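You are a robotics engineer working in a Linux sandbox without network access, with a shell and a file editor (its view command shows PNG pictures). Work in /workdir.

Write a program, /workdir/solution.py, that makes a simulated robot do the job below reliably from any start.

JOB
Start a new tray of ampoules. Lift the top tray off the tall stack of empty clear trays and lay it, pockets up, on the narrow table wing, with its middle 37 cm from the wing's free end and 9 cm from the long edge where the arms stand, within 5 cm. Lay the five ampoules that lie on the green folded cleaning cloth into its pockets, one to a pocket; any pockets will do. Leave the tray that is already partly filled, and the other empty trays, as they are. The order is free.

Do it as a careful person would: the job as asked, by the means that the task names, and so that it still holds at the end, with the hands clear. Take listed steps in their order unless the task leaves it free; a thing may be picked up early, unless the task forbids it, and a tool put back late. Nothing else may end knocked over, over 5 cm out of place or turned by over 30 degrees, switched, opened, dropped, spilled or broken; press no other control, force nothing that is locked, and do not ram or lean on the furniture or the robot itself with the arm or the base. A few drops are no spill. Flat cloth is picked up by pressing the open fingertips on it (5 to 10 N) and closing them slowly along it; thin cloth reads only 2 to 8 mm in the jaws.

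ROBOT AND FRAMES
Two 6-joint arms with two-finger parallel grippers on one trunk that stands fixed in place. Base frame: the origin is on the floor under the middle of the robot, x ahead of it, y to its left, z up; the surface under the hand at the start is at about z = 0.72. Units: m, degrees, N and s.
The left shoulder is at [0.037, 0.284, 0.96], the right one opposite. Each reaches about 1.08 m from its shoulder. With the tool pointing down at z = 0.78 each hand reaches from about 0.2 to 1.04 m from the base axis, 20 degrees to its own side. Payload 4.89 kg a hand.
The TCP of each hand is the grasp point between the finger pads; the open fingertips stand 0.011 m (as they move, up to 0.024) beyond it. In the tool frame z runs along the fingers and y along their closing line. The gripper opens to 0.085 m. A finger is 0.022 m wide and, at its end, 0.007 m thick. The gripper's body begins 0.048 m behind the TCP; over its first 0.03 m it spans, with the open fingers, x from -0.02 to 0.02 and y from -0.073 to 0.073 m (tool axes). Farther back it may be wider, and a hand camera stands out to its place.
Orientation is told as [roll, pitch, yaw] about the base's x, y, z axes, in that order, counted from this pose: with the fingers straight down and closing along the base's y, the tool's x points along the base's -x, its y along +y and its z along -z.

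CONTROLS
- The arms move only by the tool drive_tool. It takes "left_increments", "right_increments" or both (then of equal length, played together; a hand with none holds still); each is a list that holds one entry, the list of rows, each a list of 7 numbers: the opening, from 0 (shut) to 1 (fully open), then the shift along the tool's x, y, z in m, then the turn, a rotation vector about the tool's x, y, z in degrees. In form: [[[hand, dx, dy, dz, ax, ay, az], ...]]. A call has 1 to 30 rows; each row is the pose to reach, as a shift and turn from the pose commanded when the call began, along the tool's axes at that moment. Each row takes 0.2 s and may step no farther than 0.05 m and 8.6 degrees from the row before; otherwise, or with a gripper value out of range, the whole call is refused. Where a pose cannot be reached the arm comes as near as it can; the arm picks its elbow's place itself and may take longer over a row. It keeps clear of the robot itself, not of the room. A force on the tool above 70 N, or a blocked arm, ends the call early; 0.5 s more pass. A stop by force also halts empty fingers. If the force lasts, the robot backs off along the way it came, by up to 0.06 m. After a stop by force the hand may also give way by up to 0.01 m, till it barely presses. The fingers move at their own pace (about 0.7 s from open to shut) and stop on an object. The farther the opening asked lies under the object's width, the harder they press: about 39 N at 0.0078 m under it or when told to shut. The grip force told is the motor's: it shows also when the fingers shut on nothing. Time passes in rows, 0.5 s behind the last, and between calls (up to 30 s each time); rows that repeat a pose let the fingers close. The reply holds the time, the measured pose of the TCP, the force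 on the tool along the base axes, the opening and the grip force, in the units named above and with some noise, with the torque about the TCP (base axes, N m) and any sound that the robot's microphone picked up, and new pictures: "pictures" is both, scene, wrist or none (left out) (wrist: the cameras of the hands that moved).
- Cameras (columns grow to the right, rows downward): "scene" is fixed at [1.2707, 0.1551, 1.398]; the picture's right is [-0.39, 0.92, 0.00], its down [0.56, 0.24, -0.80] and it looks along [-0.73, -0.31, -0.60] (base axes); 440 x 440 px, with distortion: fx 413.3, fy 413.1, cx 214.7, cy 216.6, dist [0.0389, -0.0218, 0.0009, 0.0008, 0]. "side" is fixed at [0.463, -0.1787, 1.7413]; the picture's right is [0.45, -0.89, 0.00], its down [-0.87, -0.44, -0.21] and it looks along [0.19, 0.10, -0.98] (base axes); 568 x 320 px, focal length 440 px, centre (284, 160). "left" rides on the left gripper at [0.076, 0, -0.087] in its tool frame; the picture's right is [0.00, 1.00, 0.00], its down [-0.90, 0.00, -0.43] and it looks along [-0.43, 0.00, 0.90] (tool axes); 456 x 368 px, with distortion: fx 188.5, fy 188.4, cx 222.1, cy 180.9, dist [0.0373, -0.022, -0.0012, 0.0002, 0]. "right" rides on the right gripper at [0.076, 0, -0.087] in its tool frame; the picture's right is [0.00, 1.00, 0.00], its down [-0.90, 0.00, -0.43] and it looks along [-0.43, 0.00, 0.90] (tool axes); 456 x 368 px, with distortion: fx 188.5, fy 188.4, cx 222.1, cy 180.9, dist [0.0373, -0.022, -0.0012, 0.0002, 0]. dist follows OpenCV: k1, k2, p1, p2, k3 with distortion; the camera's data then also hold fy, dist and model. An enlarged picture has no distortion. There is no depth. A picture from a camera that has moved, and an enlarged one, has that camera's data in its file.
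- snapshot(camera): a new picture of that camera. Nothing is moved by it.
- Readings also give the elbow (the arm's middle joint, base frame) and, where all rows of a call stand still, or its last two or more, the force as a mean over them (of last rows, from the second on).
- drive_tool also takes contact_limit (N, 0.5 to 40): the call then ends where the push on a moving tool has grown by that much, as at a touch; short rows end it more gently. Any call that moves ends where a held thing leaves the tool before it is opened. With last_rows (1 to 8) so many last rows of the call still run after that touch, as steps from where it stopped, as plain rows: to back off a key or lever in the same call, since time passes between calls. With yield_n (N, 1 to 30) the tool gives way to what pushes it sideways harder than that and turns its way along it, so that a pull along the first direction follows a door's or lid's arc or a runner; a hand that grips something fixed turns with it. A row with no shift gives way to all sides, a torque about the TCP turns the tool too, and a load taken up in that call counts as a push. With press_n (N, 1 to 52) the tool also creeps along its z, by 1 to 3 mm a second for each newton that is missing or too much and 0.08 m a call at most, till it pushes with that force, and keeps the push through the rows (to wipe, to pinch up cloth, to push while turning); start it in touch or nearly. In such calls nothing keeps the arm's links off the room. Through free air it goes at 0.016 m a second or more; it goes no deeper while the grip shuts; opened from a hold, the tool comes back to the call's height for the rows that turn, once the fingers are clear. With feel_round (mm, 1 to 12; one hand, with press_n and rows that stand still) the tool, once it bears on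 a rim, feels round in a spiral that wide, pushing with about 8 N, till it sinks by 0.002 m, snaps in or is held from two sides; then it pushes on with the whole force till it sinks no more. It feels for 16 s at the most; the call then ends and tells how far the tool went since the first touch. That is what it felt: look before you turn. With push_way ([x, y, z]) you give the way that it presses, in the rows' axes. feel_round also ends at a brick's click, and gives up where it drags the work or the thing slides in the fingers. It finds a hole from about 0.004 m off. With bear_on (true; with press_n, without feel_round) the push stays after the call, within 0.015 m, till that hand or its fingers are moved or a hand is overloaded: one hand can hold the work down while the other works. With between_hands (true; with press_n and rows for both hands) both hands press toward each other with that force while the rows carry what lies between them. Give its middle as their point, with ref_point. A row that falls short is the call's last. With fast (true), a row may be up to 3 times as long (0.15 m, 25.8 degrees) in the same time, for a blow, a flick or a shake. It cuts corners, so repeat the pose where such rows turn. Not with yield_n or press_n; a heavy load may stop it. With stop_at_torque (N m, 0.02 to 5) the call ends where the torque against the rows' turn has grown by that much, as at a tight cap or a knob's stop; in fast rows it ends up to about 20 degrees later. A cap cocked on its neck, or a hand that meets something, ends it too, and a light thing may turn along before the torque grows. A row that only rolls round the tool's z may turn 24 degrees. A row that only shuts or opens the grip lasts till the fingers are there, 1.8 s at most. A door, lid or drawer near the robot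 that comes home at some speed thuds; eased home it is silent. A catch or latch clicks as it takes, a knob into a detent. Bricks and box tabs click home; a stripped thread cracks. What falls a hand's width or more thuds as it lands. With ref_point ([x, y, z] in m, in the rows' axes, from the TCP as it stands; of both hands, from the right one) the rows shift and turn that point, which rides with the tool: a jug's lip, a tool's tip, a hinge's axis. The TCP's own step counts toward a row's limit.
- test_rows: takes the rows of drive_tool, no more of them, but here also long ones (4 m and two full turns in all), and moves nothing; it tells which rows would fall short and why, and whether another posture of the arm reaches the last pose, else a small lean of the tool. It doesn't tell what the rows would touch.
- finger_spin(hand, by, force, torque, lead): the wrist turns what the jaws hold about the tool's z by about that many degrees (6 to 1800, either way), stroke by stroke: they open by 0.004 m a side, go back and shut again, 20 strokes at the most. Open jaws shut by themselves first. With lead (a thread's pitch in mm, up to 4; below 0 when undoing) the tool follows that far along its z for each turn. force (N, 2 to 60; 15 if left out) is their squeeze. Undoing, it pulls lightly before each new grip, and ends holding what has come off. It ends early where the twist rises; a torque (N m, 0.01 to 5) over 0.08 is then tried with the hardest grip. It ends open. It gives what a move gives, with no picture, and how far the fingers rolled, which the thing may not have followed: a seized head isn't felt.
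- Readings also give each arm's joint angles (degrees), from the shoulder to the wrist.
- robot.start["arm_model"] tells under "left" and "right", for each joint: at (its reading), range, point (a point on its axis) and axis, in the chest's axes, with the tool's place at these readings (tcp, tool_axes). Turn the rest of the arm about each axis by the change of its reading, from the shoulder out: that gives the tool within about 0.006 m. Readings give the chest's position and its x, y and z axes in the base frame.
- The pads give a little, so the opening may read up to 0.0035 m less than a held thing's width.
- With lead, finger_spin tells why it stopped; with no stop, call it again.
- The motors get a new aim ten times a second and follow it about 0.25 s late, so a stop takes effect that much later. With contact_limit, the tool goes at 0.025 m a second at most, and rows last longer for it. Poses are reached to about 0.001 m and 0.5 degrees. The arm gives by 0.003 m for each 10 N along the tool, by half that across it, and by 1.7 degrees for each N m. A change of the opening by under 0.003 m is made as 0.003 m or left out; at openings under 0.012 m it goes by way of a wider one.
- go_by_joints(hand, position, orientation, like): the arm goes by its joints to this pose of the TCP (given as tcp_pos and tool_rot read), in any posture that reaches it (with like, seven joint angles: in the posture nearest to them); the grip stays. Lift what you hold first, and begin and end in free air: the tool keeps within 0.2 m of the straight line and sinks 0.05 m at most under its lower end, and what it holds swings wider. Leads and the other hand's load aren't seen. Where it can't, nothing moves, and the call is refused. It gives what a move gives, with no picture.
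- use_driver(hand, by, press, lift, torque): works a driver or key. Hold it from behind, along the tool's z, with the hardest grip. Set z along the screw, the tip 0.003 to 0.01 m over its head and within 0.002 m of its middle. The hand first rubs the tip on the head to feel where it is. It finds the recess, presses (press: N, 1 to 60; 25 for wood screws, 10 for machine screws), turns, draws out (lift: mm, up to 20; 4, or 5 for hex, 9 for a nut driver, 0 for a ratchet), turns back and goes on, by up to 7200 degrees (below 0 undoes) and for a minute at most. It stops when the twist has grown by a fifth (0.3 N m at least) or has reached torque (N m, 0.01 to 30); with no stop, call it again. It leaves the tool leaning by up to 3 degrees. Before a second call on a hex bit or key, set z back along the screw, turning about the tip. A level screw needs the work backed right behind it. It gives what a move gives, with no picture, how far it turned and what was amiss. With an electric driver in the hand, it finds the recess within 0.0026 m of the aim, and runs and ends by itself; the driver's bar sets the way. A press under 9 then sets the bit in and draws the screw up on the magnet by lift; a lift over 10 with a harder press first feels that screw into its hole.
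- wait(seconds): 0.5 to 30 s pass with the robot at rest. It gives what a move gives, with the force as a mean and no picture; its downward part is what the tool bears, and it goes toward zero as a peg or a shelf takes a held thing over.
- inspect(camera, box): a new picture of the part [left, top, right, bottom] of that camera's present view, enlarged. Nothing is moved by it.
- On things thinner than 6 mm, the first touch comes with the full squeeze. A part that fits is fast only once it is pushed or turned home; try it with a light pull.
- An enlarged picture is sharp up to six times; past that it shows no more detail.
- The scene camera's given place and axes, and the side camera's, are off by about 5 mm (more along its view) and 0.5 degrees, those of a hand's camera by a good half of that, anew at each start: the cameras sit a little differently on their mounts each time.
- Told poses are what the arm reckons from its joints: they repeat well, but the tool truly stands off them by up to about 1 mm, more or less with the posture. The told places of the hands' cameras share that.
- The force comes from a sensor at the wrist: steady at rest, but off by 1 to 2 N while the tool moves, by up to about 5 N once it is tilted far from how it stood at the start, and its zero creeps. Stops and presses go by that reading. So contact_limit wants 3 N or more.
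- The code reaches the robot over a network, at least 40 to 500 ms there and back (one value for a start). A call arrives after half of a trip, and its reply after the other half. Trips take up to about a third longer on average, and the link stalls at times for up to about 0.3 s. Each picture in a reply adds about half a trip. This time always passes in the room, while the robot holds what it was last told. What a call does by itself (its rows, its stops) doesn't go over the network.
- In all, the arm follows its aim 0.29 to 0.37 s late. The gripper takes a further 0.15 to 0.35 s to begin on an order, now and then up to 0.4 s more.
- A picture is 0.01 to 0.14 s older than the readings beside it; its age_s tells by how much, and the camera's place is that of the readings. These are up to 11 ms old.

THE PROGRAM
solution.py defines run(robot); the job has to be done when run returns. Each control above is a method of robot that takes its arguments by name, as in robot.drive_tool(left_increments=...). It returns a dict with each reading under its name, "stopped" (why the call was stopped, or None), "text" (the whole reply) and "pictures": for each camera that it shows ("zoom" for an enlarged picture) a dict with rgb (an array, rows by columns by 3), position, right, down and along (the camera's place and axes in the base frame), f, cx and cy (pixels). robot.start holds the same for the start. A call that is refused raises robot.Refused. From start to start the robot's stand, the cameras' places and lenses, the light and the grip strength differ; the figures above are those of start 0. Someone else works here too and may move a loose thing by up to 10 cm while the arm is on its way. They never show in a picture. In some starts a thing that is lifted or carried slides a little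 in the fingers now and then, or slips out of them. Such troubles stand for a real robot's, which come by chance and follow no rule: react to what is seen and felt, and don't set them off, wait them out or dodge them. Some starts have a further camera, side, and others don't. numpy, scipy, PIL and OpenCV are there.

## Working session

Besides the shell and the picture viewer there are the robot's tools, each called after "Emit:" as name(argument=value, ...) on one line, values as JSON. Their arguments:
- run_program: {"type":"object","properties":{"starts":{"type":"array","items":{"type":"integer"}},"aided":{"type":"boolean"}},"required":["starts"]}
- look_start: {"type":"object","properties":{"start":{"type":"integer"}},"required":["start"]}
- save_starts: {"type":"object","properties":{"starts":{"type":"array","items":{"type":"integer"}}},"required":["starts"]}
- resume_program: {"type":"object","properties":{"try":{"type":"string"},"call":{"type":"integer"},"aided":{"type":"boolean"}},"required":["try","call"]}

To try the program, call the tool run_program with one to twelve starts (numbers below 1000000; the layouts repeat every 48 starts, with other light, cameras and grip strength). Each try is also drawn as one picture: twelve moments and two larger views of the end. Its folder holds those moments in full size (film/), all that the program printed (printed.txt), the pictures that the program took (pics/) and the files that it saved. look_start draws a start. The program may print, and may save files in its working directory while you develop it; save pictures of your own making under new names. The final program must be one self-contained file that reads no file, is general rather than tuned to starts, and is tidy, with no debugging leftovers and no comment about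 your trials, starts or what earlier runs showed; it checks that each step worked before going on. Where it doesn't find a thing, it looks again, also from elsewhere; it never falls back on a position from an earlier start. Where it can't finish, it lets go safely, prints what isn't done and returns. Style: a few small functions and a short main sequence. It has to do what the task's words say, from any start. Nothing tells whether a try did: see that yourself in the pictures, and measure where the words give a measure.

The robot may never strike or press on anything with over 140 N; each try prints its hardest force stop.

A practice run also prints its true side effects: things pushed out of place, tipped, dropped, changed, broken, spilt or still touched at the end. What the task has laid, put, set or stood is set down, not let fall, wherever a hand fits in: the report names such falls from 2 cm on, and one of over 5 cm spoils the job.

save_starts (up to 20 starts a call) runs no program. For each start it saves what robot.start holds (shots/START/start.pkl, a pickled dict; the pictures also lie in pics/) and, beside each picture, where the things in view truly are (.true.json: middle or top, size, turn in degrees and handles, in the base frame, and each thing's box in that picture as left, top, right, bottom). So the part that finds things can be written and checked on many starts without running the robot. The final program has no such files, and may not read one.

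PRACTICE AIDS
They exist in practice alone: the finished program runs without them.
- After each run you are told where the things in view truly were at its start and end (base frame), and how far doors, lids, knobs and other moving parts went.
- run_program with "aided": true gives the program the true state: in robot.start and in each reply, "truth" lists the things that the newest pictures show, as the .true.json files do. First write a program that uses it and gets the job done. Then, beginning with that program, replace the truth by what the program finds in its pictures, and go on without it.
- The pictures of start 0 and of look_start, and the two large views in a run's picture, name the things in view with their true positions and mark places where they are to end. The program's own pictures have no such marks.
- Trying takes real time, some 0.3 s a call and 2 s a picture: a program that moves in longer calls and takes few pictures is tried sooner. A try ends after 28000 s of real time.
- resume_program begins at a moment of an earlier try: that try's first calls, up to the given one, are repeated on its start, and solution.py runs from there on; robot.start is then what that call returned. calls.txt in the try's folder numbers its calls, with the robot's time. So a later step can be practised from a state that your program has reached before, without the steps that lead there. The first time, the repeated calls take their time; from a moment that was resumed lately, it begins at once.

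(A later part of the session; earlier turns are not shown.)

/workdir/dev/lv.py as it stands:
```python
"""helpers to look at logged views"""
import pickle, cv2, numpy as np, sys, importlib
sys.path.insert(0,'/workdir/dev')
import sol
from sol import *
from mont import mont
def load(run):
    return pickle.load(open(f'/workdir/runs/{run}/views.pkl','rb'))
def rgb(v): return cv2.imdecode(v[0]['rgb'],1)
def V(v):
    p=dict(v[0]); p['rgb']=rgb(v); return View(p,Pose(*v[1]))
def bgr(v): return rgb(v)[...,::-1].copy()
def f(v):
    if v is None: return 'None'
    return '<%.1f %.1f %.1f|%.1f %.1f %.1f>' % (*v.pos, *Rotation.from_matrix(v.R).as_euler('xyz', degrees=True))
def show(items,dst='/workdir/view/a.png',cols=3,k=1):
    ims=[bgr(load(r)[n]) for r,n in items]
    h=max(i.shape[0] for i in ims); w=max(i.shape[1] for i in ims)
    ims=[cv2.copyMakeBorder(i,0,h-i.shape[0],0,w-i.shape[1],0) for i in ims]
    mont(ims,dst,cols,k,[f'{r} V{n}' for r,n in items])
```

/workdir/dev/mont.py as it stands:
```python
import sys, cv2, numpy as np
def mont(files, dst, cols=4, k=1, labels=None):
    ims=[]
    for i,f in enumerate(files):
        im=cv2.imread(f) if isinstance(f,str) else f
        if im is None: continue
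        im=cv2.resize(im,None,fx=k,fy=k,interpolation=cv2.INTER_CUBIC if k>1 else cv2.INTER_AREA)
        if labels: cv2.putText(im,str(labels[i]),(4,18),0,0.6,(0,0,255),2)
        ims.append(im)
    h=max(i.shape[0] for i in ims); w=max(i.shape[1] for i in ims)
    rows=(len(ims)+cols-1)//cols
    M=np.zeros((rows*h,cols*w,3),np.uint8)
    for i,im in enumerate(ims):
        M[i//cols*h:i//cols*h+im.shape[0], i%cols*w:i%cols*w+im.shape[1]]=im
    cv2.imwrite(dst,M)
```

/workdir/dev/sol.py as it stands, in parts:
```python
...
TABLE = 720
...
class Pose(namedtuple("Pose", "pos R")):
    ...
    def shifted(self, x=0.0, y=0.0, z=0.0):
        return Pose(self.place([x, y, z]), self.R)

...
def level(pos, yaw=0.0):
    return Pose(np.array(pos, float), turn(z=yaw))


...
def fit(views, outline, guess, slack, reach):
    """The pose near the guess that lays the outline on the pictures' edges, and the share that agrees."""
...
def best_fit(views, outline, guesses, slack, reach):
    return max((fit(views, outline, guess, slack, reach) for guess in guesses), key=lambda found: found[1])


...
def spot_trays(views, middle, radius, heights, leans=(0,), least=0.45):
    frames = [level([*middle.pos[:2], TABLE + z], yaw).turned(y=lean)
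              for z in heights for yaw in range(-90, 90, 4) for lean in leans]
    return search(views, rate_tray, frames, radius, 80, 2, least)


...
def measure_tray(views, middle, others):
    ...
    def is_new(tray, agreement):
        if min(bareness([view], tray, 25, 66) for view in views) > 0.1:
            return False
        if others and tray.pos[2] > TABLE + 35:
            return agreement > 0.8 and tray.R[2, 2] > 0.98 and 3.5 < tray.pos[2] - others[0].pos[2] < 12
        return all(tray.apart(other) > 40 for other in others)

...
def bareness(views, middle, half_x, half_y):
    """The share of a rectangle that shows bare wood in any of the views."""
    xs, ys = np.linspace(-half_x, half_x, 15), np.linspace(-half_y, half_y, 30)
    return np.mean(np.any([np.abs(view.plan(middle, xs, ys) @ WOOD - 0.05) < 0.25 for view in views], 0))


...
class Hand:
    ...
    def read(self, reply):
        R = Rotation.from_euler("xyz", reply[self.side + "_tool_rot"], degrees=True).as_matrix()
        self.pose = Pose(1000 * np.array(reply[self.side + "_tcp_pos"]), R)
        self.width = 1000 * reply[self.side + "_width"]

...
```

```bash
ps -eo pid,ppid,stat,time,rss,cmd --sort=-time | cut -c1-150 | head -16; cat /tmp/bash_jobs.1000/a186f484b3c8/stdout; ls /tmp/bash_jobs.1000/a186f484b3c8/
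```

```text
  PID  PPID STAT     TIME   RSS CMD
    1     0 S<Ll 00:01:08 13540 /process_api --firecracker-init --addr 0.0.0.0:2024 --max-ws-buffer-size 32768 --block-local-connections --log-vsock-p
 2666     2 I    00:00:51     0 [kdamond.0]
 3944     2 I    00:00:02     0 [kworker/0:2-events]
  443     1 Sl   00:00:02  1116 line_io_tools/binary_backend --uid 1000 --gid 1000 --startup-timeout 60 --env {"AWS_CA_BUNDLE": "/etc/ssl/certs/ca-cer
   15     2 I    00:00:01     0 [rcu_preempt]
 4585     2 I    00:00:01     0 [kworker/1:0-cgroup_free]
     61 True
2
pid
stderr
stdout
waiter
```

```bash
cat /tmp/bash_jobs.1000/a186f484b3c8/stdout | cut -c1-220; tail -3 /tmp/bash_jobs.1000/a186f484b3c8/stderr
```

```text
     61 True
2
199 looks; good 141 err mean [-0.77  0.41  0.02] sd [0.81 0.59 0.55]
023_start15 [24, 25] <869.4 -102.8 784.3|1.2 -32.0 -0.1> None ([85.0, -23.0, 50.0], 1.0, 3) 
023_start15 [26, 27] None None ([90.0, -24.0, 50.0], 0.0, 3) inview
023_start15 [72, 73] None None ([100.0, -46.0, 50.0], 2.0, 1) inview
023_start3 [27, 28] <870.0 -108.6 789.5|0.2 -44.5 0.7> None ([90.0, -27.0, 49.0], 1.0, 4) 
023_start3 [29, 30] None None ([94.0, -26.0, 49.0], 1.0, 4) inview
023_start3 [48, 49] <870.0 -103.5 785.7|-0.7 -34.7 1.1> None ([87.0, -23.0, 49.0], 1.0, 4) 
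023_start3 [50, 51] None None ([90.0, -23.0, 49.0], 0.0, 4) inview
025_start15 [19, 20] <688.5 -116.5 728.2|-1.4 2.8 -0.5> None ([-101.0, -39.0, 3.0], 0.0, 0) inview
025_start15 [34, 35] None None ([-101.0, -38.0, 3.0], 0.0, 0) inview
025_start15 [57, 58] <685.8 -198.6 722.6|4.1 3.0 -1.9> None ([-102.0, -111.0, 3.0], 0.0, 0) inview
025_start15 [59, 60] None None ([-106.0, -111.0, 3.0], -1.0, 0) inview
025_start15 [74, 75] None None ([-101.0, -41.0, 3.0], -7.0, 0) inview
025_start15 [85, 86] None None ([-105.0, -39.0, 3.0], -2.0, 0) inview
025_start15 [88, 89] None None ([-105.0, -39.0, 3.0], -2.0, 0) inview
019_start2 [13, 14] None None ([109.0, -41.0, 50.0], 20.0, 4) inview
019_start5 [14, 15] None None ([110.0, -41.0, 51.0], 20.0, 3) inview
real	11m41.657s
user	22m55.575s
sys	0m2.081s
```

```bash
cd /workdir/dev; cat > t26.py <<'E'
from lv import *
run='025_start15'
show([(run,n) for n in (19,20,34,35,57,58,74,75,85)],cols=3,k=1)
D=load(run)
o=np.array([x for v in D for x in (v[2] or []) if 'wing' in x['name']][0]['top'])*1000
others=[level(o+[115,-49,47.7]),level(o+[-16,-118,11]),level(o+[50,-222,11])]
for vs in ([19,20],[34,35],[57,58],[74,75]):
    views=[V(D[n]) for n in vs]
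    a,b=views[0].camera.pos,views[1].camera.pos; ex=(b-a)/85; ey=np.cross([0,0,1],ex)
    mid=level(a+55*ex-26*ey-[0,0,172])
    T=[t for n in vs for t in (D[n][2] or []) if t['name']=='empty ampoule tray' and 'centre' in t]
    print(vs,f(mid),T[0]['centre'],T[0]['yaw'])
    tr=level(np.array(T[0]['centre'])*1000+[0,0,3.7],T[0]['yaw']+90)
    print(' truth fit',[(f(p),round(a,2),[round(bareness([v],p,25,66),2) for v in views]) for p,a in [fit(views,tray_outline,tr,[10]*6,8)]])
    for spot in spot_trays(views, mid, 80, range(7, 80, 7), (0,), 0.22)[:4]:
        outline = stack_outline if spot.pos[2] > TABLE + 25 else tray_outline
        tray, agreement = best_fit(views, outline, [spot.shifted(z=z) for z in (0, 6, 12)], [10] * 6, 8)
        print('  ',f(spot),f(tray),round(agreement,2),[round(bareness([v],tray,25,66),2) for v in views])
E
python3 t26.py
```

```text
[19, 20] <688.4 -117.9 739.9|0.0 0.0 0.0> [0.689, -0.119, 0.723] -90.0
 truth fit [('<688.4 -118.2 726.4|-0.3 0.4 0.1>', np.float32(0.99), [np.float64(0.13), np.float64(0.11)])]
   <688.4 -117.9 727.0|0.0 0.0 2.0> <688.4 -118.2 726.4|-0.3 0.4 0.1> 0.99 [np.float64(0.13), np.float64(0.11)]
   <730.4 -157.9 727.0|0.0 0.0 -90.0> <729.6 -157.8 727.1|0.4 -1.9 -88.5> 0.77 [np.float64(0.38), np.float64(0.4)]
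   <730.4 -171.9 727.0|0.0 0.0 -90.0> <729.8 -171.3 727.3|0.8 0.4 -88.7> 0.55 [np.float64(0.44), np.float64(0.44)]
   <766.6 -115.7 727.0|0.0 0.0 6.0> <769.3 -115.7 727.2|-0.3 0.6 2.4> 0.44 [np.float64(0.74), np.float64(0.74)]
[34, 35] <688.8 -116.4 739.9|0.0 0.0 0.0> [0.689, -0.118, 0.723] -90.0
 truth fit [('<688.4 -117.0 726.6|-0.3 0.2 -0.7>', np.float32(0.99), [np.float64(0.14), np.float64(0.23)])]
   <688.8 -116.4 727.0|0.0 0.0 -2.0> <688.4 -117.0 726.6|-0.3 0.2 -0.7> 0.99 [np.float64(0.14), np.float64(0.24)]
   <728.8 -156.4 727.0|0.0 0.0 -90.0> <729.0 -157.0 727.4|0.7 -2.2 -89.1> 0.76 [np.float64(0.37), np.float64(0.44)]
   <730.8 -170.4 727.0|0.0 0.0 -90.0> <729.2 -168.5 728.7|0.4 -4.9 -88.9> 0.54 [np.float64(0.4), np.float64(0.47)]
   <767.1 -125.7 734.0|0.0 0.0 2.0> <770.2 -129.2 726.2|-1.3 0.2 2.1> 0.47 [np.float64(0.65), np.float64(0.69)]
[57, 58] <767.1 -76.8 768.8|0.0 0.0 0.0> [0.688, -0.191, 0.723] -90.0
 truth fit [('<688.0 -189.4 727.6|0.1 0.7 -0.2>', np.float32(0.91), [np.float64(0.04), np.float64(0.03)])]
   <732.0 -148.6 734.0|0.0 0.0 86.0> <727.4 -145.1 753.4|-18.1 0.4 91.3> 0.58 [np.float64(0.28), np.float64(0.28)]
   <770.3 -112.8 734.0|0.0 0.0 2.0> <769.2 -114.5 729.8|1.2 -7.7 2.9> 0.48 [np.float64(0.66), np.float64(0.67)]
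   <769.4 -84.8 741.0|0.0 0.0 2.0> <769.5 -89.5 740.1|9.7 -5.4 0.6> 0.41 [np.float64(0.82), np.float64(0.81)]
   <770.8 -124.7 734.0|0.0 0.0 2.0> <769.7 -125.2 731.1|0.0 -11.7 2.9> 0.47 [np.float64(0.62), np.float64(0.62)]
[74, 75] <661.6 -122.2 740.0|0.0 0.0 0.0> [0.689, -0.121, 0.723] -97.0
 truth fit [('<688.2 -120.6 726.1|-0.4 -0.3 -7.4>', np.float32(1.0), [np.float64(0.2), np.float64(0.13)])]
   <687.9 -120.9 727.0|0.0 0.0 -6.0> <688.2 -120.6 726.1|-0.4 -0.3 -7.4> 1.0 [np.float64(0.2), np.float64(0.13)]
   <723.6 -154.2 734.0|0.0 0.0 -90.0> <725.2 -157.4 729.0|1.9 -0.7 -88.0> 0.49 [np.float64(0.43), np.float64(0.41)]
```

View /workdir/view/a.png

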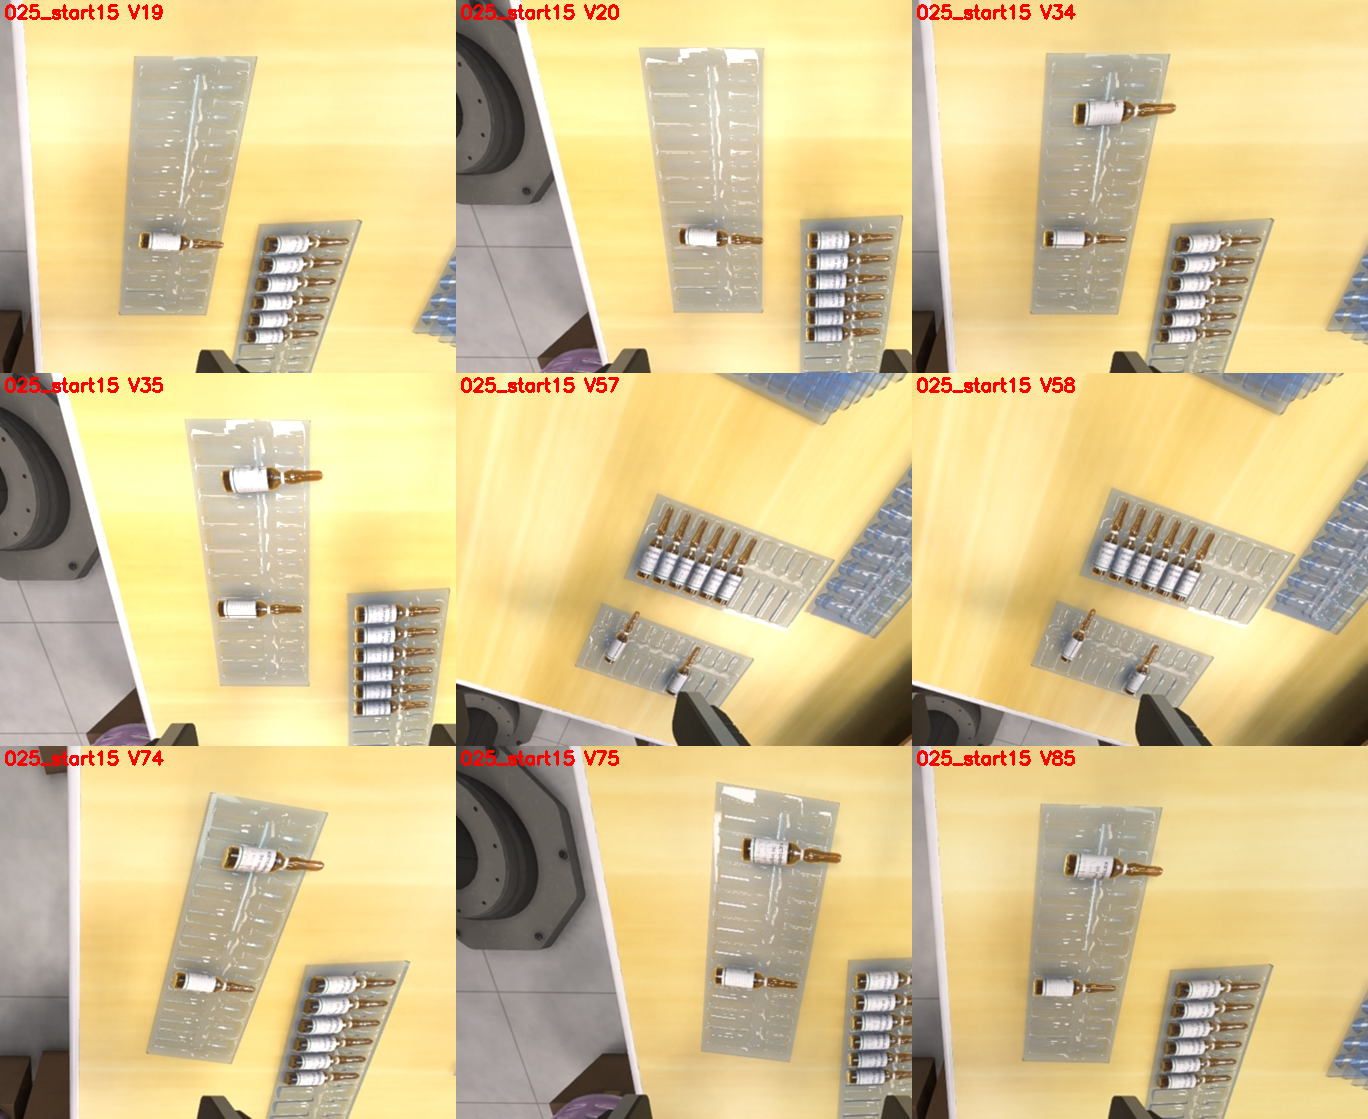

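```bash
cd /workdir/dev; python3 - <<'E'
s=open('sol.py').read()
s=s.replace("""        if min(bareness([view], tray, 25, 66) for view in views) > 0.1:
""","""        if min(bareness([view], tray, 25, 66) for view in views) > (0.35 if agreement > 0.88 else 0.12):
""")
open('sol.py','w').write(s)
E
cd /workdir; cat dev/sol.py dev/hook.py dev/drop_amp.py > solution.py
```

```text
(no output)
```

Emit:
run_program(starts=[13,14,15,16], aided=true)

```text
start 13: the program ran to its end; ended at 463 s after 279 calls; force stops 0; side effects: none; picture: runs/026_start13/film.png
truly, at the start (base frame, m): empty ampoule tray middle [0.906, -0.079, 0.771], turned -88.0 degrees; narrow table wing top [0.79, -0.03, 0.72], turned -90.0 degrees; ampoule middle [0.736, 0.095, 0.745], turned -90.0 degrees; empty ampoule tray top [0.906, -0.079, 0.768], turned -88.0 degrees; ampoule middle [0.736, 0.14, 0.745], turned -90.0 degrees; ampoule middle [0.736, 0.185, 0.745], turned -90.0 degrees; ampoule middle [0.736, 0.23, 0.745], turned -90.0 degrees; ampoule middle [0.796, 0.16, 0.745], turned -90.0 degrees; folded cleaning cloth middle [0.73, 0.16, 0.73], turned -90.0 degrees; ampoule middle [0.774, -0.141, 0.726], turned -87.0 degrees; ampoule middle [0.775, -0.154, 0.726], turned -87.0 degrees; ampoule middle [0.773, -0.128, 0.726], turned -87.0 degrees; ampoule middle [0.773, -0.115, 0.726], turned -87.0 degrees; ampoule middle [0.772, -0.102, 0.726], turned -87.0 degrees; ampoule middle [0.771, -0.089, 0.726], turned -87.0 degrees; long carton flap middle [0.746, -0.378, 0.798], turned to 204.1 degrees (shut 0.0, open 170.0)
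truly, at the end (base frame, m): empty ampoule tray middle [0.685, -0.071, 0.723], turned -89.0 degrees; narrow table wing top [0.79, -0.03, 0.72], turned -90.0 degrees; ampoule middle [0.688, -0.116, 0.726], turned 91.0 degrees; empty ampoule tray top [0.685, -0.071, 0.721], turned -89.0 degrees; ampoule middle [0.686, -0.091, 0.726], turned -89.0 degrees; ampoule middle [0.685, -0.025, 0.726], turned -88.0 degrees; ampoule middle [0.685, -0.064, 0.726], turned -89.0 degrees; ampoule middle [0.758, -0.08, 0.725], turned -49.0 degrees; short carton flap middle [0.613, -0.559, 0.824], turned to 3.9 degrees (shut 0.0, open 170.0); ampoule middle [0.658, -0.482, 0.776], turned -54.0 degrees; ampoule middle [0.658, -0.503, 0.773], turned 87.0 degrees; ampoule middle [0.653, -0.525, 0.769], turned 84.0 degrees; ampoule middle [0.682, -0.516, 0.769], turned -94.0 degrees; ampoule middle [0.681, -0.518, 0.78], turned -113.0 degrees; ampoule middle [0.704, -0.467, 0.779], turned 79.0 degrees; ampoule middle [0.671, -0.562, 0.778], turned -66.0 degrees
truly, parts that move: long carton flap turns from 0 (shut) to 170 (open) degrees: 204.1 at the start, 204.1 to 204.1 on the way, 204.1 at the end; short carton flap turns from 0 (shut) to 170 (open) degrees: 3.9 at the start, 3.9 to 3.9 on the way, 3.9 at the end; carton side panel turns from 86 (shut) to 0 (open) degrees: 0.9 at the start, 0.9 to 0.9 on the way, 0.9 at the end; carton front panel turns from 86 (shut) to 0 (open) degrees: 0.9 at the start, 0.9 to 0.9 on the way, 0.9 at the end; carton end flap turns from 0 (shut) to 92 (open) degrees: 0 at the start, 0 to 0 on the way, 0 at the end; carton side panel turns from 86 (shut) to 0 (open) degrees: 0.9 at the start, 0.9 to 0.9 on the way, 0.9 at the end; carton side panel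 turns from 86 (shut) to 0 (open) degrees: 0.9 at the start, 0.9 to 0.9 on the way, 0.9 at the end
Not done: no more loose ampoules were found
t 463.4 trays 1 amps 9 nudges 3 slips 0

start 14: the program ran to its end; ended at 344 s after 190 calls; force stops 0; side effects: none; picture: runs/026_start14/film.png
truly, at the start (base frame, m): empty ampoule tray middle [0.806, -0.079, 0.771], turned -88.0 degrees; narrow table wing top [0.69, -0.03, 0.72], turned -90.0 degrees; ampoule middle [0.636, 0.095, 0.745], turned -90.0 degrees; empty ampoule tray top [0.806, -0.079, 0.768], turned -88.0 degrees; ampoule middle [0.636, 0.14, 0.745], turned -90.0 degrees; ampoule middle [0.636, 0.185, 0.745], turned -90.0 degrees; ampoule middle [0.636, 0.23, 0.745], turned -90.0 degrees; ampoule middle [0.696, 0.16, 0.745], turned -90.0 degrees; long carton flap middle [0.646, -0.378, 0.798], turned to 204.1 degrees (shut 0.0, open 170.0); ampoule middle [0.675, -0.154, 0.726], turned -87.0 degrees; empty ampoule tray middle [0.739, -0.252, 0.73], turned -179.0 degrees; ampoule middle [0.674, -0.141, 0.726], turned -87.0 degrees; begun ampoule tray middle [0.674, -0.148, 0.723], turned -87.0 degrees; ampoule middle [0.673, -0.128, 0.726], turned -87.0 degrees; empty ampoule tray middle [0.74, -0.252, 0.723], turned -178.0 degrees; folded cleaning cloth middle [0.63, 0.16, 0.73], turned -90.0 degrees
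truly, at the end (base frame, m): empty ampoule tray middle [0.586, -0.07, 0.723], turned -90.0 degrees; narrow table wing top [0.69, -0.03, 0.72], turned -90.0 degrees; ampoule middle [0.585, -0.129, 0.726], turned -90.0 degrees; empty ampoule tray top [0.586, -0.07, 0.721], turned -90.0 degrees; ampoule middle [0.586, -0.051, 0.726], turned -91.0 degrees; ampoule middle [0.585, -0.077, 0.726], turned -90.0 degrees; ampoule middle [0.587, -0.025, 0.726], turned -90.0 degrees; ampoule middle [0.586, -0.103, 0.726], turned -90.0 degrees; short carton flap middle [0.513, -0.559, 0.824], turned to 3.9 degrees (shut 0.0, open 170.0); ampoule middle [0.558, -0.503, 0.773], turned 87.0 degrees; ampoule middle [0.604, -0.467, 0.779], turned 79.0 degrees; ampoule middle [0.522, -0.56, 0.769], turned -37.0 degrees; ampoule middle [0.547, -0.535, 0.769], turned -104.0 degrees; ampoule middle [0.581, -0.518, 0.78], turned -113.0 degrees; ampoule middle [0.582, -0.516, 0.769], turned -94.0 degrees; ampoule middle [0.596, -0.524, 0.78], turned -21.0 degrees
truly, parts that move: long carton flap turns from 0 (shut) to 170 (open) degrees: 204.1 at the start, 204.1 to 204.1 on the way, 204.1 at the end; short carton flap turns from 0 (shut) to 170 (open) degrees: 3.9 at the start, 3.9 to 3.9 on the way, 3.9 at the end; carton side panel turns from 86 (shut) to 0 (open) degrees: 0.9 at the start, 0.9 to 0.9 on the way, 0.9 at the end; carton front panel turns from 86 (shut) to 0 (open) degrees: 0.9 at the start, 0.9 to 0.9 on the way, 0.9 at the end; carton end flap turns from 0 (shut) to 92 (open) degrees: 0 at the start, 0 to 0 on the way, 0 at the end; carton end flap turns from 0 (shut) to 92 (open) degrees: 0 at the start, 0 to 0 on the way, 0 at the end; carton side panel turns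 from 86 (shut) to 0 (open) degrees: 0.9 at the start, 0.9 to 0.9 on the way, 0.9 at the end; carton side panel turns from 86 (shut) to 0 (open) degrees: 0.9 at the start, 0.9 to 0.9 on the way, 0.9 at the end
Done: the new tray lies at its place with five ampoules in its pockets.
t 343.8 trays 1 amps 6 nudges 4 slips 0

start 15: the program ran to its end; ended at 472 s after 243 calls; force stops 0; side effects: none; picture: runs/026_start15/film.png
truly, at the start (base frame, m): empty ampoule tray middle [0.906, -0.129, 0.771], turned -88.0 degrees; narrow table wing top [0.79, -0.08, 0.72], turned -90.0 degrees; ampoule middle [0.736, 0.045, 0.745], turned -90.0 degrees; empty ampoule tray top [0.906, -0.129, 0.768], turned -88.0 degrees; ampoule middle [0.736, 0.09, 0.745], turned -90.0 degrees; ampoule middle [0.736, 0.135, 0.745], turned -90.0 degrees; ampoule middle [0.736, 0.18, 0.745], turned -90.0 degrees; ampoule middle [0.796, 0.11, 0.745], turned -90.0 degrees; ampoule middle [0.773, -0.178, 0.726], turned -87.0 degrees; ampoule middle [0.773, -0.165, 0.726], turned -87.0 degrees; ampoule middle [0.774, -0.191, 0.726], turned -87.0 degrees; ampoule middle [0.772, -0.152, 0.726], turned -87.0 degrees; ampoule middle [0.775, -0.204, 0.726], turned -87.0 degrees; ampoule middle [0.771, -0.139, 0.726], turned -87.0 degrees; begun ampoule tray middle [0.774, -0.198, 0.723], turned -87.0 degrees; folded cleaning cloth middle [0.73, 0.11, 0.73], turned -90.0 degrees
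truly, at the end (base frame, m): empty ampoule tray middle [0.68, -0.119, 0.723], turned -88.0 degrees; narrow table wing top [0.79, -0.08, 0.72], turned -90.0 degrees; ampoule middle [0.684, -0.178, 0.726], turned 92.0 degrees; empty ampoule tray top [0.68, -0.119, 0.721], turned -88.0 degrees; ampoule middle [0.681, -0.1, 0.726], turned 92.0 degrees; ampoule middle [0.68, -0.126, 0.726], turned -88.0 degrees; ampoule middle [0.678, -0.074, 0.726], turned 91.0 degrees; ampoule middle [0.682, -0.152, 0.726], turned 93.0 degrees; short carton flap middle [0.613, -0.609, 0.824], turned to 3.9 degrees (shut 0.0, open 170.0); ampoule middle [0.639, -0.54, 0.769], turned -29.0 degrees; ampoule middle [0.658, -0.532, 0.776], turned -54.0 degrees; ampoule middle [0.667, -0.5, 0.774], turned 80.0 degrees; ampoule middle [0.658, -0.553, 0.773], turned 87.0 degrees; ampoule middle [0.668, -0.535, 0.769], turned -53.0 degrees; ampoule middle [0.679, -0.493, 0.769], turned -90.0 degrees; ampoule middle [0.692, -0.508, 0.769], turned -86.0 degrees
truly, parts that move: short carton flap turns from 0 (shut) to 170 (open) degrees: 3.9 at the start, 3.9 to 3.9 on the way, 3.9 at the end; carton side panel turns from 86 (shut) to 0 (open) degrees: 0.9 at the start, 0.9 to 0.9 on the way, 0.9 at the end; carton front panel turns from 86 (shut) to 0 (open) degrees: 0.9 at the start, 0.9 to 0.9 on the way, 0.9 at the end; carton end flap turns from 0 (shut) to 92 (open) degrees: 0 at the start, 0 to 0 on the way, 0 at the end; carton end flap turns from 0 (shut) to 92 (open) degrees: 0 at the start, 0 to 0 on the way, 0 at the end; carton side panel turns from 86 (shut) to 0 (open) degrees: 0.9 at the start, 0.9 to 0.9 on the way, 0.9 at the end; carton side panel turns from 86 (shut) to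 0 (open) degrees: 0.9 at the start, 0.9 to 0.9 on the way, 0.9 at the end; carton end flap turns from 0 (shut) to 92 (open) degrees: 0 at the start, 0 to 0 on the way, 0 at the end
Done: the new tray lies at its place with five ampoules in its pockets.
t 472.2 trays 1 amps 8 nudges 5 slips 0

start 16: the program ran to its end; ended at 356 s after 184 calls; force stops 0; side effects: none; picture: runs/026_start16/film.png
truly, at the start (base frame, m): empty ampoule tray middle [0.806, -0.129, 0.771], turned -88.0 degrees; narrow table wing top [0.69, -0.08, 0.72], turned -90.0 degrees; ampoule middle [0.636, 0.045, 0.745], turned -90.0 degrees; empty ampoule tray top [0.806, -0.129, 0.768], turned -88.0 degrees; ampoule middle [0.636, 0.09, 0.745], turned -90.0 degrees; ampoule middle [0.636, 0.135, 0.745], turned -90.0 degrees; ampoule middle [0.636, 0.18, 0.745], turned -90.0 degrees; ampoule middle [0.696, 0.11, 0.745], turned -90.0 degrees; ampoule middle [0.672, -0.152, 0.726], turned -87.0 degrees; ampoule middle [0.673, -0.165, 0.726], turned -87.0 degrees; ampoule middle [0.671, -0.139, 0.726], turned -87.0 degrees; ampoule middle [0.673, -0.178, 0.726], turned -87.0 degrees; ampoule middle [0.674, -0.191, 0.726], turned -87.0 degrees; ampoule middle [0.675, -0.204, 0.726], turned -87.0 degrees; begun ampoule tray middle [0.674, -0.198, 0.723], turned -87.0 degrees; carton end flap middle [0.809, 0.174, 0.729], turned to 0.0 degrees (shut 0.0, open 92.0)
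truly, at the end (base frame, m): empty ampoule tray middle [0.586, -0.125, 0.723], turned -90.0 degrees; narrow table wing top [0.69, -0.08, 0.72], turned -90.0 degrees; ampoule middle [0.586, -0.183, 0.726], turned -90.0 degrees; empty ampoule tray top [0.586, -0.125, 0.721], turned -90.0 degrees; ampoule middle [0.586, -0.157, 0.726], turned -89.0 degrees; ampoule middle [0.587, -0.08, 0.726], turned 90.0 degrees; ampoule middle [0.585, -0.105, 0.726], turned -90.0 degrees; ampoule middle [0.586, -0.131, 0.726], turned -89.0 degrees; short carton flap middle [0.513, -0.609, 0.824], turned to 3.9 degrees (shut 0.0, open 170.0); ampoule middle [0.558, -0.532, 0.776], turned -54.0 degrees; ampoule middle [0.539, -0.54, 0.769], turned -29.0 degrees; ampoule middle [0.604, -0.517, 0.779], turned 79.0 degrees; ampoule middle [0.568, -0.535, 0.769], turned -53.0 degrees; long carton flap middle [0.646, -0.428, 0.798], turned to 204.1 degrees (shut 0.0, open 170.0); ampoule middle [0.558, -0.553, 0.773], turned 87.0 degrees; ampoule middle [0.553, -0.575, 0.769], turned 84.0 degrees
truly, parts that move: carton end flap turns from 0 (shut) to 92 (open) degrees: 0 at the start, 0 to 0 on the way, 0 at the end; short carton flap turns from 0 (shut) to 170 (open) degrees: 3.9 at the start, 3.9 to 3.9 on the way, 3.9 at the end; carton side panel turns from 86 (shut) to 0 (open) degrees: 0.9 at the start, 0.9 to 0.9 on the way, 0.9 at the end; long carton flap turns from 0 (shut) to 170 (open) degrees: 204.1 at the start, 204.1 to 204.1 on the way, 204.1 at the end; carton side panel turns from 86 (shut) to 0 (open) degrees: 0.9 at the start, 0.9 to 0.9 on the way, 0.9 at the end; carton front panel turns from 86 (shut) to 0 (open) degrees: 0.9 at the start, 0.9 to 0.9 on the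 way, 0.9 at the end; carton side panel turns from 86 (shut) to 0 (open) degrees: 0.9 at the start, 0.9 to 0.9 on the way, 0.9 at the end
Done: the new tray lies at its place with five ampoules in its pockets.
t 356.2 trays 2 amps 6 nudges 1 slips 1
```

```bash
cd /workdir/dev; cat al.py; python3 al.py 026_start13 | cut -c1-230 | tail -50
```

```text
import sys,re,numpy as np,pickle
from scipy.spatial.transform import Rotation as Ro
def poses(s): return [np.array([float(x) for x in m.replace('|',' ').split()]) for m in re.findall(r'<([^<>]*)>',s)]
def rel(t,a):
    R=Ro.from_euler('xyz',t[3:],degrees=True).as_matrix(); A=Ro.from_euler('xyz',a[3:],degrees=True).as_matrix()
    p=(a[:3]-t[:3])@R; ax=A[:,0]@R
    ok=abs(p[0]-.8)<1.9 and abs(p[2])<1.5 and ax[0]>.99
    return '[%.0f]'%p[1] if ok else '(%.1f %.1f %.1f p%.1f y%.0f)'%(*p,-np.degrees(np.arcsin(ax[2])),np.degrees(np.arctan2(ax[1],ax[0])))
for run in sys.argv[1:]:
    print('==',run); T=None
    for l in open(f'/workdir/runs/{run}/log.txt'):
        h=l[:12]
        if re.search(r' V\d+$',l): v=l.split()[-1]
        if 'look_into_tray ->' in l:
            P=poses(l.split('->',1)[1]); T=P[0] if P else T
            print(h,v,'TRAY',np.round(P[0][[0,1,2,5]]).tolist() if P else None,' '.join(rel(P[0],a) for a in sorted(P[1:],key=lambda a:a[1])))
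        elif 'move_ampoule [' in l: print(h,'  move',rel(T,poses(l)[0]),l.split(',')[-1].strip(),v)
        elif 'nudge [' in l: print(h,'  nudge',rel(T,poses(l)[0]))
        elif 'DROPPED' in l or 'SLIDE' in l: print(l.rstrip())
        elif ('STOP' in l or 'SOUND' in l) and ' l ' in l: print(re.sub(r'stopped in row \d+ \(left hand\): ','',l)[:150].rstrip())
== 026_start13
  61.3 #33 l V9 TRAY [686.0, -71.0, 727.0, 0.0] 
  70.6 #39 m   move (50.8 165.1 19.4 p0.0 y-0) -58.50] V12
  83.8 #46 DROPPED at row 4 of 9
  92.3 #53 l V14 TRAY [685.0, -71.0, 726.0, 1.0] (8.7 63.0 3.5 p1.0 y61)
  92.3 #53 m   move (8.7 63.0 3.5 p1.0 y61) -58.50] V14
 108.5 #60 DROPPED at row 7 of 10
 117.4 #67 l V16 TRAY [686.0, -71.0, 726.0, 1.0] (10.0 -46.4 1.5 p-4.6 y-2)
 117.4 #67 n   nudge (10.0 -46.4 1.5 p-4.6 y-2)
 137.1 #76 l V18 TRAY [686.0, -72.0, 727.0, 1.0] [-45]
 146.5 #82 m   move (54.0 210.1 19.4 p-0.3 y-1) -19.50] V21
 162.2 #91 DROPPED at row 0 of 2
 170.7 #98 l V24 TRAY [686.0, -72.0, 727.0, 1.0] [-45] (5.7 -19.5 1.7 p-3.9 y-0)
 170.7 #98 n   nudge (5.7 -19.5 1.7 p-3.9 y-0)
 190.0 #107  V26 TRAY [686.0, -72.0, 727.0, 1.0] [-45] [-20]
 199.4 #113    move (114.2 229.5 19.4 p0.0 y-1) 6.50] V29
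 213.0 #120 DROPPED at row 4 of 10
 221.4 #127  V31 TRAY [686.0, -71.0, 727.0, 1.0] [-45] [-20]
 231.1 #133    move (68.5 94.2 -1.3 p0.4 y13) 6.50] V34
 244.7 #140 DROPPED at row 1 of 5
 253.2 #147  V36 TRAY [686.0, -72.0, 727.0, 1.0] [-45] [-20]
 262.7 #153    move (54.8 254.9 20.1 p0.0 y-1) 6.50] V39
 277.2 #160 DROPPED at row 7 of 10
 285.5 #167  V41 TRAY [686.0, -72.0, 727.0, 1.0] [-45] [-20] (13.2 46.4 1.3 p-2.7 y2)
 285.5 #167    nudge (13.2 46.4 1.3 p-2.7 y2)
 305.4 #176  V43 TRAY [686.0, -71.0, 727.0, 1.0] [-45] [-20] [46]
 315.3 #182    move (55.8 299.9 19.7 p-0.3 y-1) 6.50] V46
 340.5 #198  V49 TRAY [685.0, -71.0, 727.0, 1.0] [-45] [-20] [7] [46]
 355.4 #208    move (61.5 3.7 -1.7 p0.3 y40) 32.50] V54
 363.4 #211   l 4 rows open 23 -> [745.7 -68.6 753.5] [-0.2, 9.9, 41.5] w 23.2 gf 0.2 F [-0.8, 0.6, 1.5] lim STOP the force on the tool changed by as
 374.1 #219  V56 TRAY [685.0, -72.0, 727.0, 1.0] [-45] [-20] [7] [46]
 388.7 #229    move (64.6 -0.5 -1.0 p1.0 y39) 32.50] V61
 397.0 #232   l 4 rows open 23 -> [746.9 -71.8 749.8] [0.0, 9.9, 40.4] w 23.2 gf 0.2 F [-0.7, 0.4, 1.6] lim STOP the force on the tool changed by as m
 407.7 #240  V63 TRAY [685.0, -72.0, 727.0, 1.0] [-45] [-20] [7] [46]
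 436.1 #259   l 6 rows open 85 -> [903.1  85.3 900.7] [0.0, -0.2, -0.1] w 85.1 gf 0.1 F [-0.4, -0.1, 0.1]   SOUND left hand out of reach, approached a
 448.8 #269   l 7 rows open 85 -> [ 807.7 -115.2  835.8] [-0.4, -0.1, 0.0] w 85.1 gf 0.1 F [-0.3, -0.1, -0.3]   SOUND left hand out of reach, approach
 456.2 #275   l 11 rows open 85 -> [ 818.9 -104.3  805.1] [0.0, -0.2, 0.0] w 85.1 gf 0.0 F [-0.2, -1.0, 0.1]   SOUND left hand out of reach, approache
 457.4 #277   l 7 rows open 85 -> [ 819.4 -104.7  805. ] [0.0, -0.2, 0.0] w 85.1 gf 0.1 F [-0.1, -0.3, 0.2]   SOUND left hand out of reach, approached
```

```bash
cd /workdir/dev; python3 -c "
from lv import *
show([('026_start13',n) for n in (50,51,53,54,60,61,62,64,65)],cols=3,k=1)"; grep -n -A14 '^ 355.4' ../runs/026_start13/log.txt | cut -c1-200 | tail -16;  grep -A30 '^ 407.7' ../runs/026_start13/log.txt | cut -c1-170 | tail -28
```

```text
266: 355.4 #208 find_ampoule -> <746.3 -66.3 725.0|0.0 0.4 41.6>
267: 355.4 #208 move_ampoule [left, site, <746.3 -66.3 725.0|0.0 0.4 41.6>, <684.9 -71.4 726.7|-0.2 -0.0 1.3>, 32.50]
268- 359.1 #209   l 9 rows open 23 -> [745.7 -67.8 804.8] [-0.2, 9.9, 41.6] w 23.2 gf 0.0 F [-0.4, 0.0, 0.2]  
269- 362.1 #210   l 11 rows open 23 -> [745.5 -68.5 753.6] [-0.2, 9.8, 41.5] w 23.2 gf 0.0 F [-1.0, 0.5, 0.7] lim 
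270- 363.4 #211   l 4 rows open 23 -> [745.7 -68.6 753.5] [-0.2, 9.9, 41.5] w 23.2 gf 0.2 F [-0.8, 0.6, 1.5] lim STOP stopped in row 3 (left hand): the force on the tool changed by as much as was aske
271- 364.6 #212   l 2 rows open 23 -> [745.6 -68.5 753.6] [-0.2, 9.8, 41.5] w 23.2 gf 0.1 F [-0.9, 0.5, 0.7]  
272- 366.7 #213   l 6 rows open 23 -> [758.5 -82.5 755.3] [-0.2, 9.8, 41.6] w 23.2 gf 0.1 F [-1.2, 1.1, 3.3]  
273- 367.9 #214   l 2 rows open 23 -> [758.5 -82.5 755.3] [-0.2, 9.8, 41.6] w 23.2 gf 0.1 F [-1.0, 1.1, 3.2]  
274- 369.3 #215   l 3 rows open 23 -> [760.7 -81.3 769.2] [-0.2, 9.8, 41.5] w 23.2 gf 0.0 F [-0.9, 0.6, 0.3]  
275- 369.3 #215 move_ampoule -> None
276- 372.1 #216   l 10 rows open 85 -> [746.8 -46.5 788.7] [0.0, 0.1, 1.4] w 85.1 gf 0.0 F [-0.7, -0.4, 0.2]  
277- 372.1 #217 V55
278- 374.1 #218   l 5 rows open 85 -> [688.2 -88.6 789.5] [0.0, 0.1, 1.4] w 85.1 gf 0.0 F [-0.3, 0.0, 0.4]  
279- 374.1 #219 V56
280- 374.1 #219 look_into_tray -> [<684.8 -71.6 726.6|-0.2 -0.1 1.4>, [<687.6 -116.9 726.4|-0.0 -0.4 1.3>, <686.5 -91.2 726.3|-0.0 -0.9 1.1>, <685.5 -25.7 726.3|-0.0 -0.4 1.9>, <685.2 -65.0 726.7|-0.0
281- 378.9 #220   l 9 rows open 85 -> [757.8 157.6 902.1] [-0.3, -0.1, 0.3] w 85.1 gf 0.1 F [-0.6, -0.7, -0.2]  
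 414.4 #243   l 2 rows open 85 -> [734.5 172.1 901.2] [0.0, -0.1, 0.0] w 85.1 gf 0.2 F [0.2, -0.1, 0.2]  
 414.4 #244 V65
 417.3 #245   l 6 rows open 85 -> [734.5  -7.6 901.6] [0.0, 0.0, -0.1] w 85.1 gf 0.1 F [0.2, -0.1, 0.0]  
 417.3 #246 V66
 420.1 #247   l 6 rows open 85 -> [814.4 -49.8 801.9] [0.0, 0.0, -0.1] w 85.1 gf 0.1 F [-0.5, 0.4, 0.3]  
 420.1 #248 V67
 422.1 #249   l 5 rows open 85 -> [753.9 -90.2 802.3] [0.0, 0.0, 0.0] w 85.1 gf 0.0 F [-0.1, -0.3, 0.0]  
 422.1 #250 V68
 424.8 #251   l 5 rows open 85 -> [818.2 -55.5 802. ] [0.0, 0.0, 0.0] w 85.1 gf 0.1 F [-0.4, -0.1, -0.2]  
 424.8 #252 V69
 426.8 #253   l 5 rows open 85 -> [758.4 -95.6 801.9] [0.0, 0.0, -0.1] w 85.1 gf 0.0 F [0.1, -0.1, -0.3]  
 426.8 #254 V70
 429.9 #255   l 6 rows open 85 -> [ 733.1 -186.7  902.1] [-0.1, -0.1, -0.1] w 85.1 gf 0.1 F [-0.3, -0.4, 0.0]  
 429.9 #256 V71
 433.8 #257   l 11 rows open 85 -> [904.5 172.1 901. ] [-0.1, 0.0, 0.0] w 85.1 gf 0.0 F [-0.1, -0.2, 0.1]  
 433.8 #258 V72
 436.1 #259   l 6 rows open 85 -> [903.1  85.3 900.7] [0.0, -0.2, -0.1] w 85.1 gf 0.1 F [-0.4, -0.1, 0.1]   SOUND left hand out of reach, approached as far as the arm can
 436.1 #260 V73
 439.2 #261   l 7 rows open 85 -> [819.  -56.6 802.8] [-0.3, 0.1, 0.0] w 85.1 gf 0.0 F [0.1, -0.1, -0.2]  
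 439.2 #262 V74
 441.2 #263   l 5 rows open 85 -> [759.3 -96.5 804.2] [-0.3, 0.1, 0.0] w 85.1 gf 0.0 F [-0.5, -0.3, -0.1]  
 441.2 #264 V75
 444.3 #265   l 6 rows open 85 -> [826.5 -44.1 803.4] [-0.3, 0.2, 0.0] w 85.1 gf 0.0 F [-0.5, -0.3, -0.1]  
 444.3 #266 V76
 446.3 #267   l 5 rows open 85 -> [766.9 -83.9 803.8] [-0.3, 0.1, 0.0] w 85.1 gf 0.0 F [0.2, -0.6, 0.5]  
 446.3 #268 V77
 448.8 #269   l 7 rows open 85 -> [ 807.7 -115.2  835.8] [-0.4, -0.1, 0.0] w 85.1 gf 0.1 F [-0.3, -0.1, -0.3]   SOUND left hand out of reach, approached as far as the arm
 448.8 #270 V78
```

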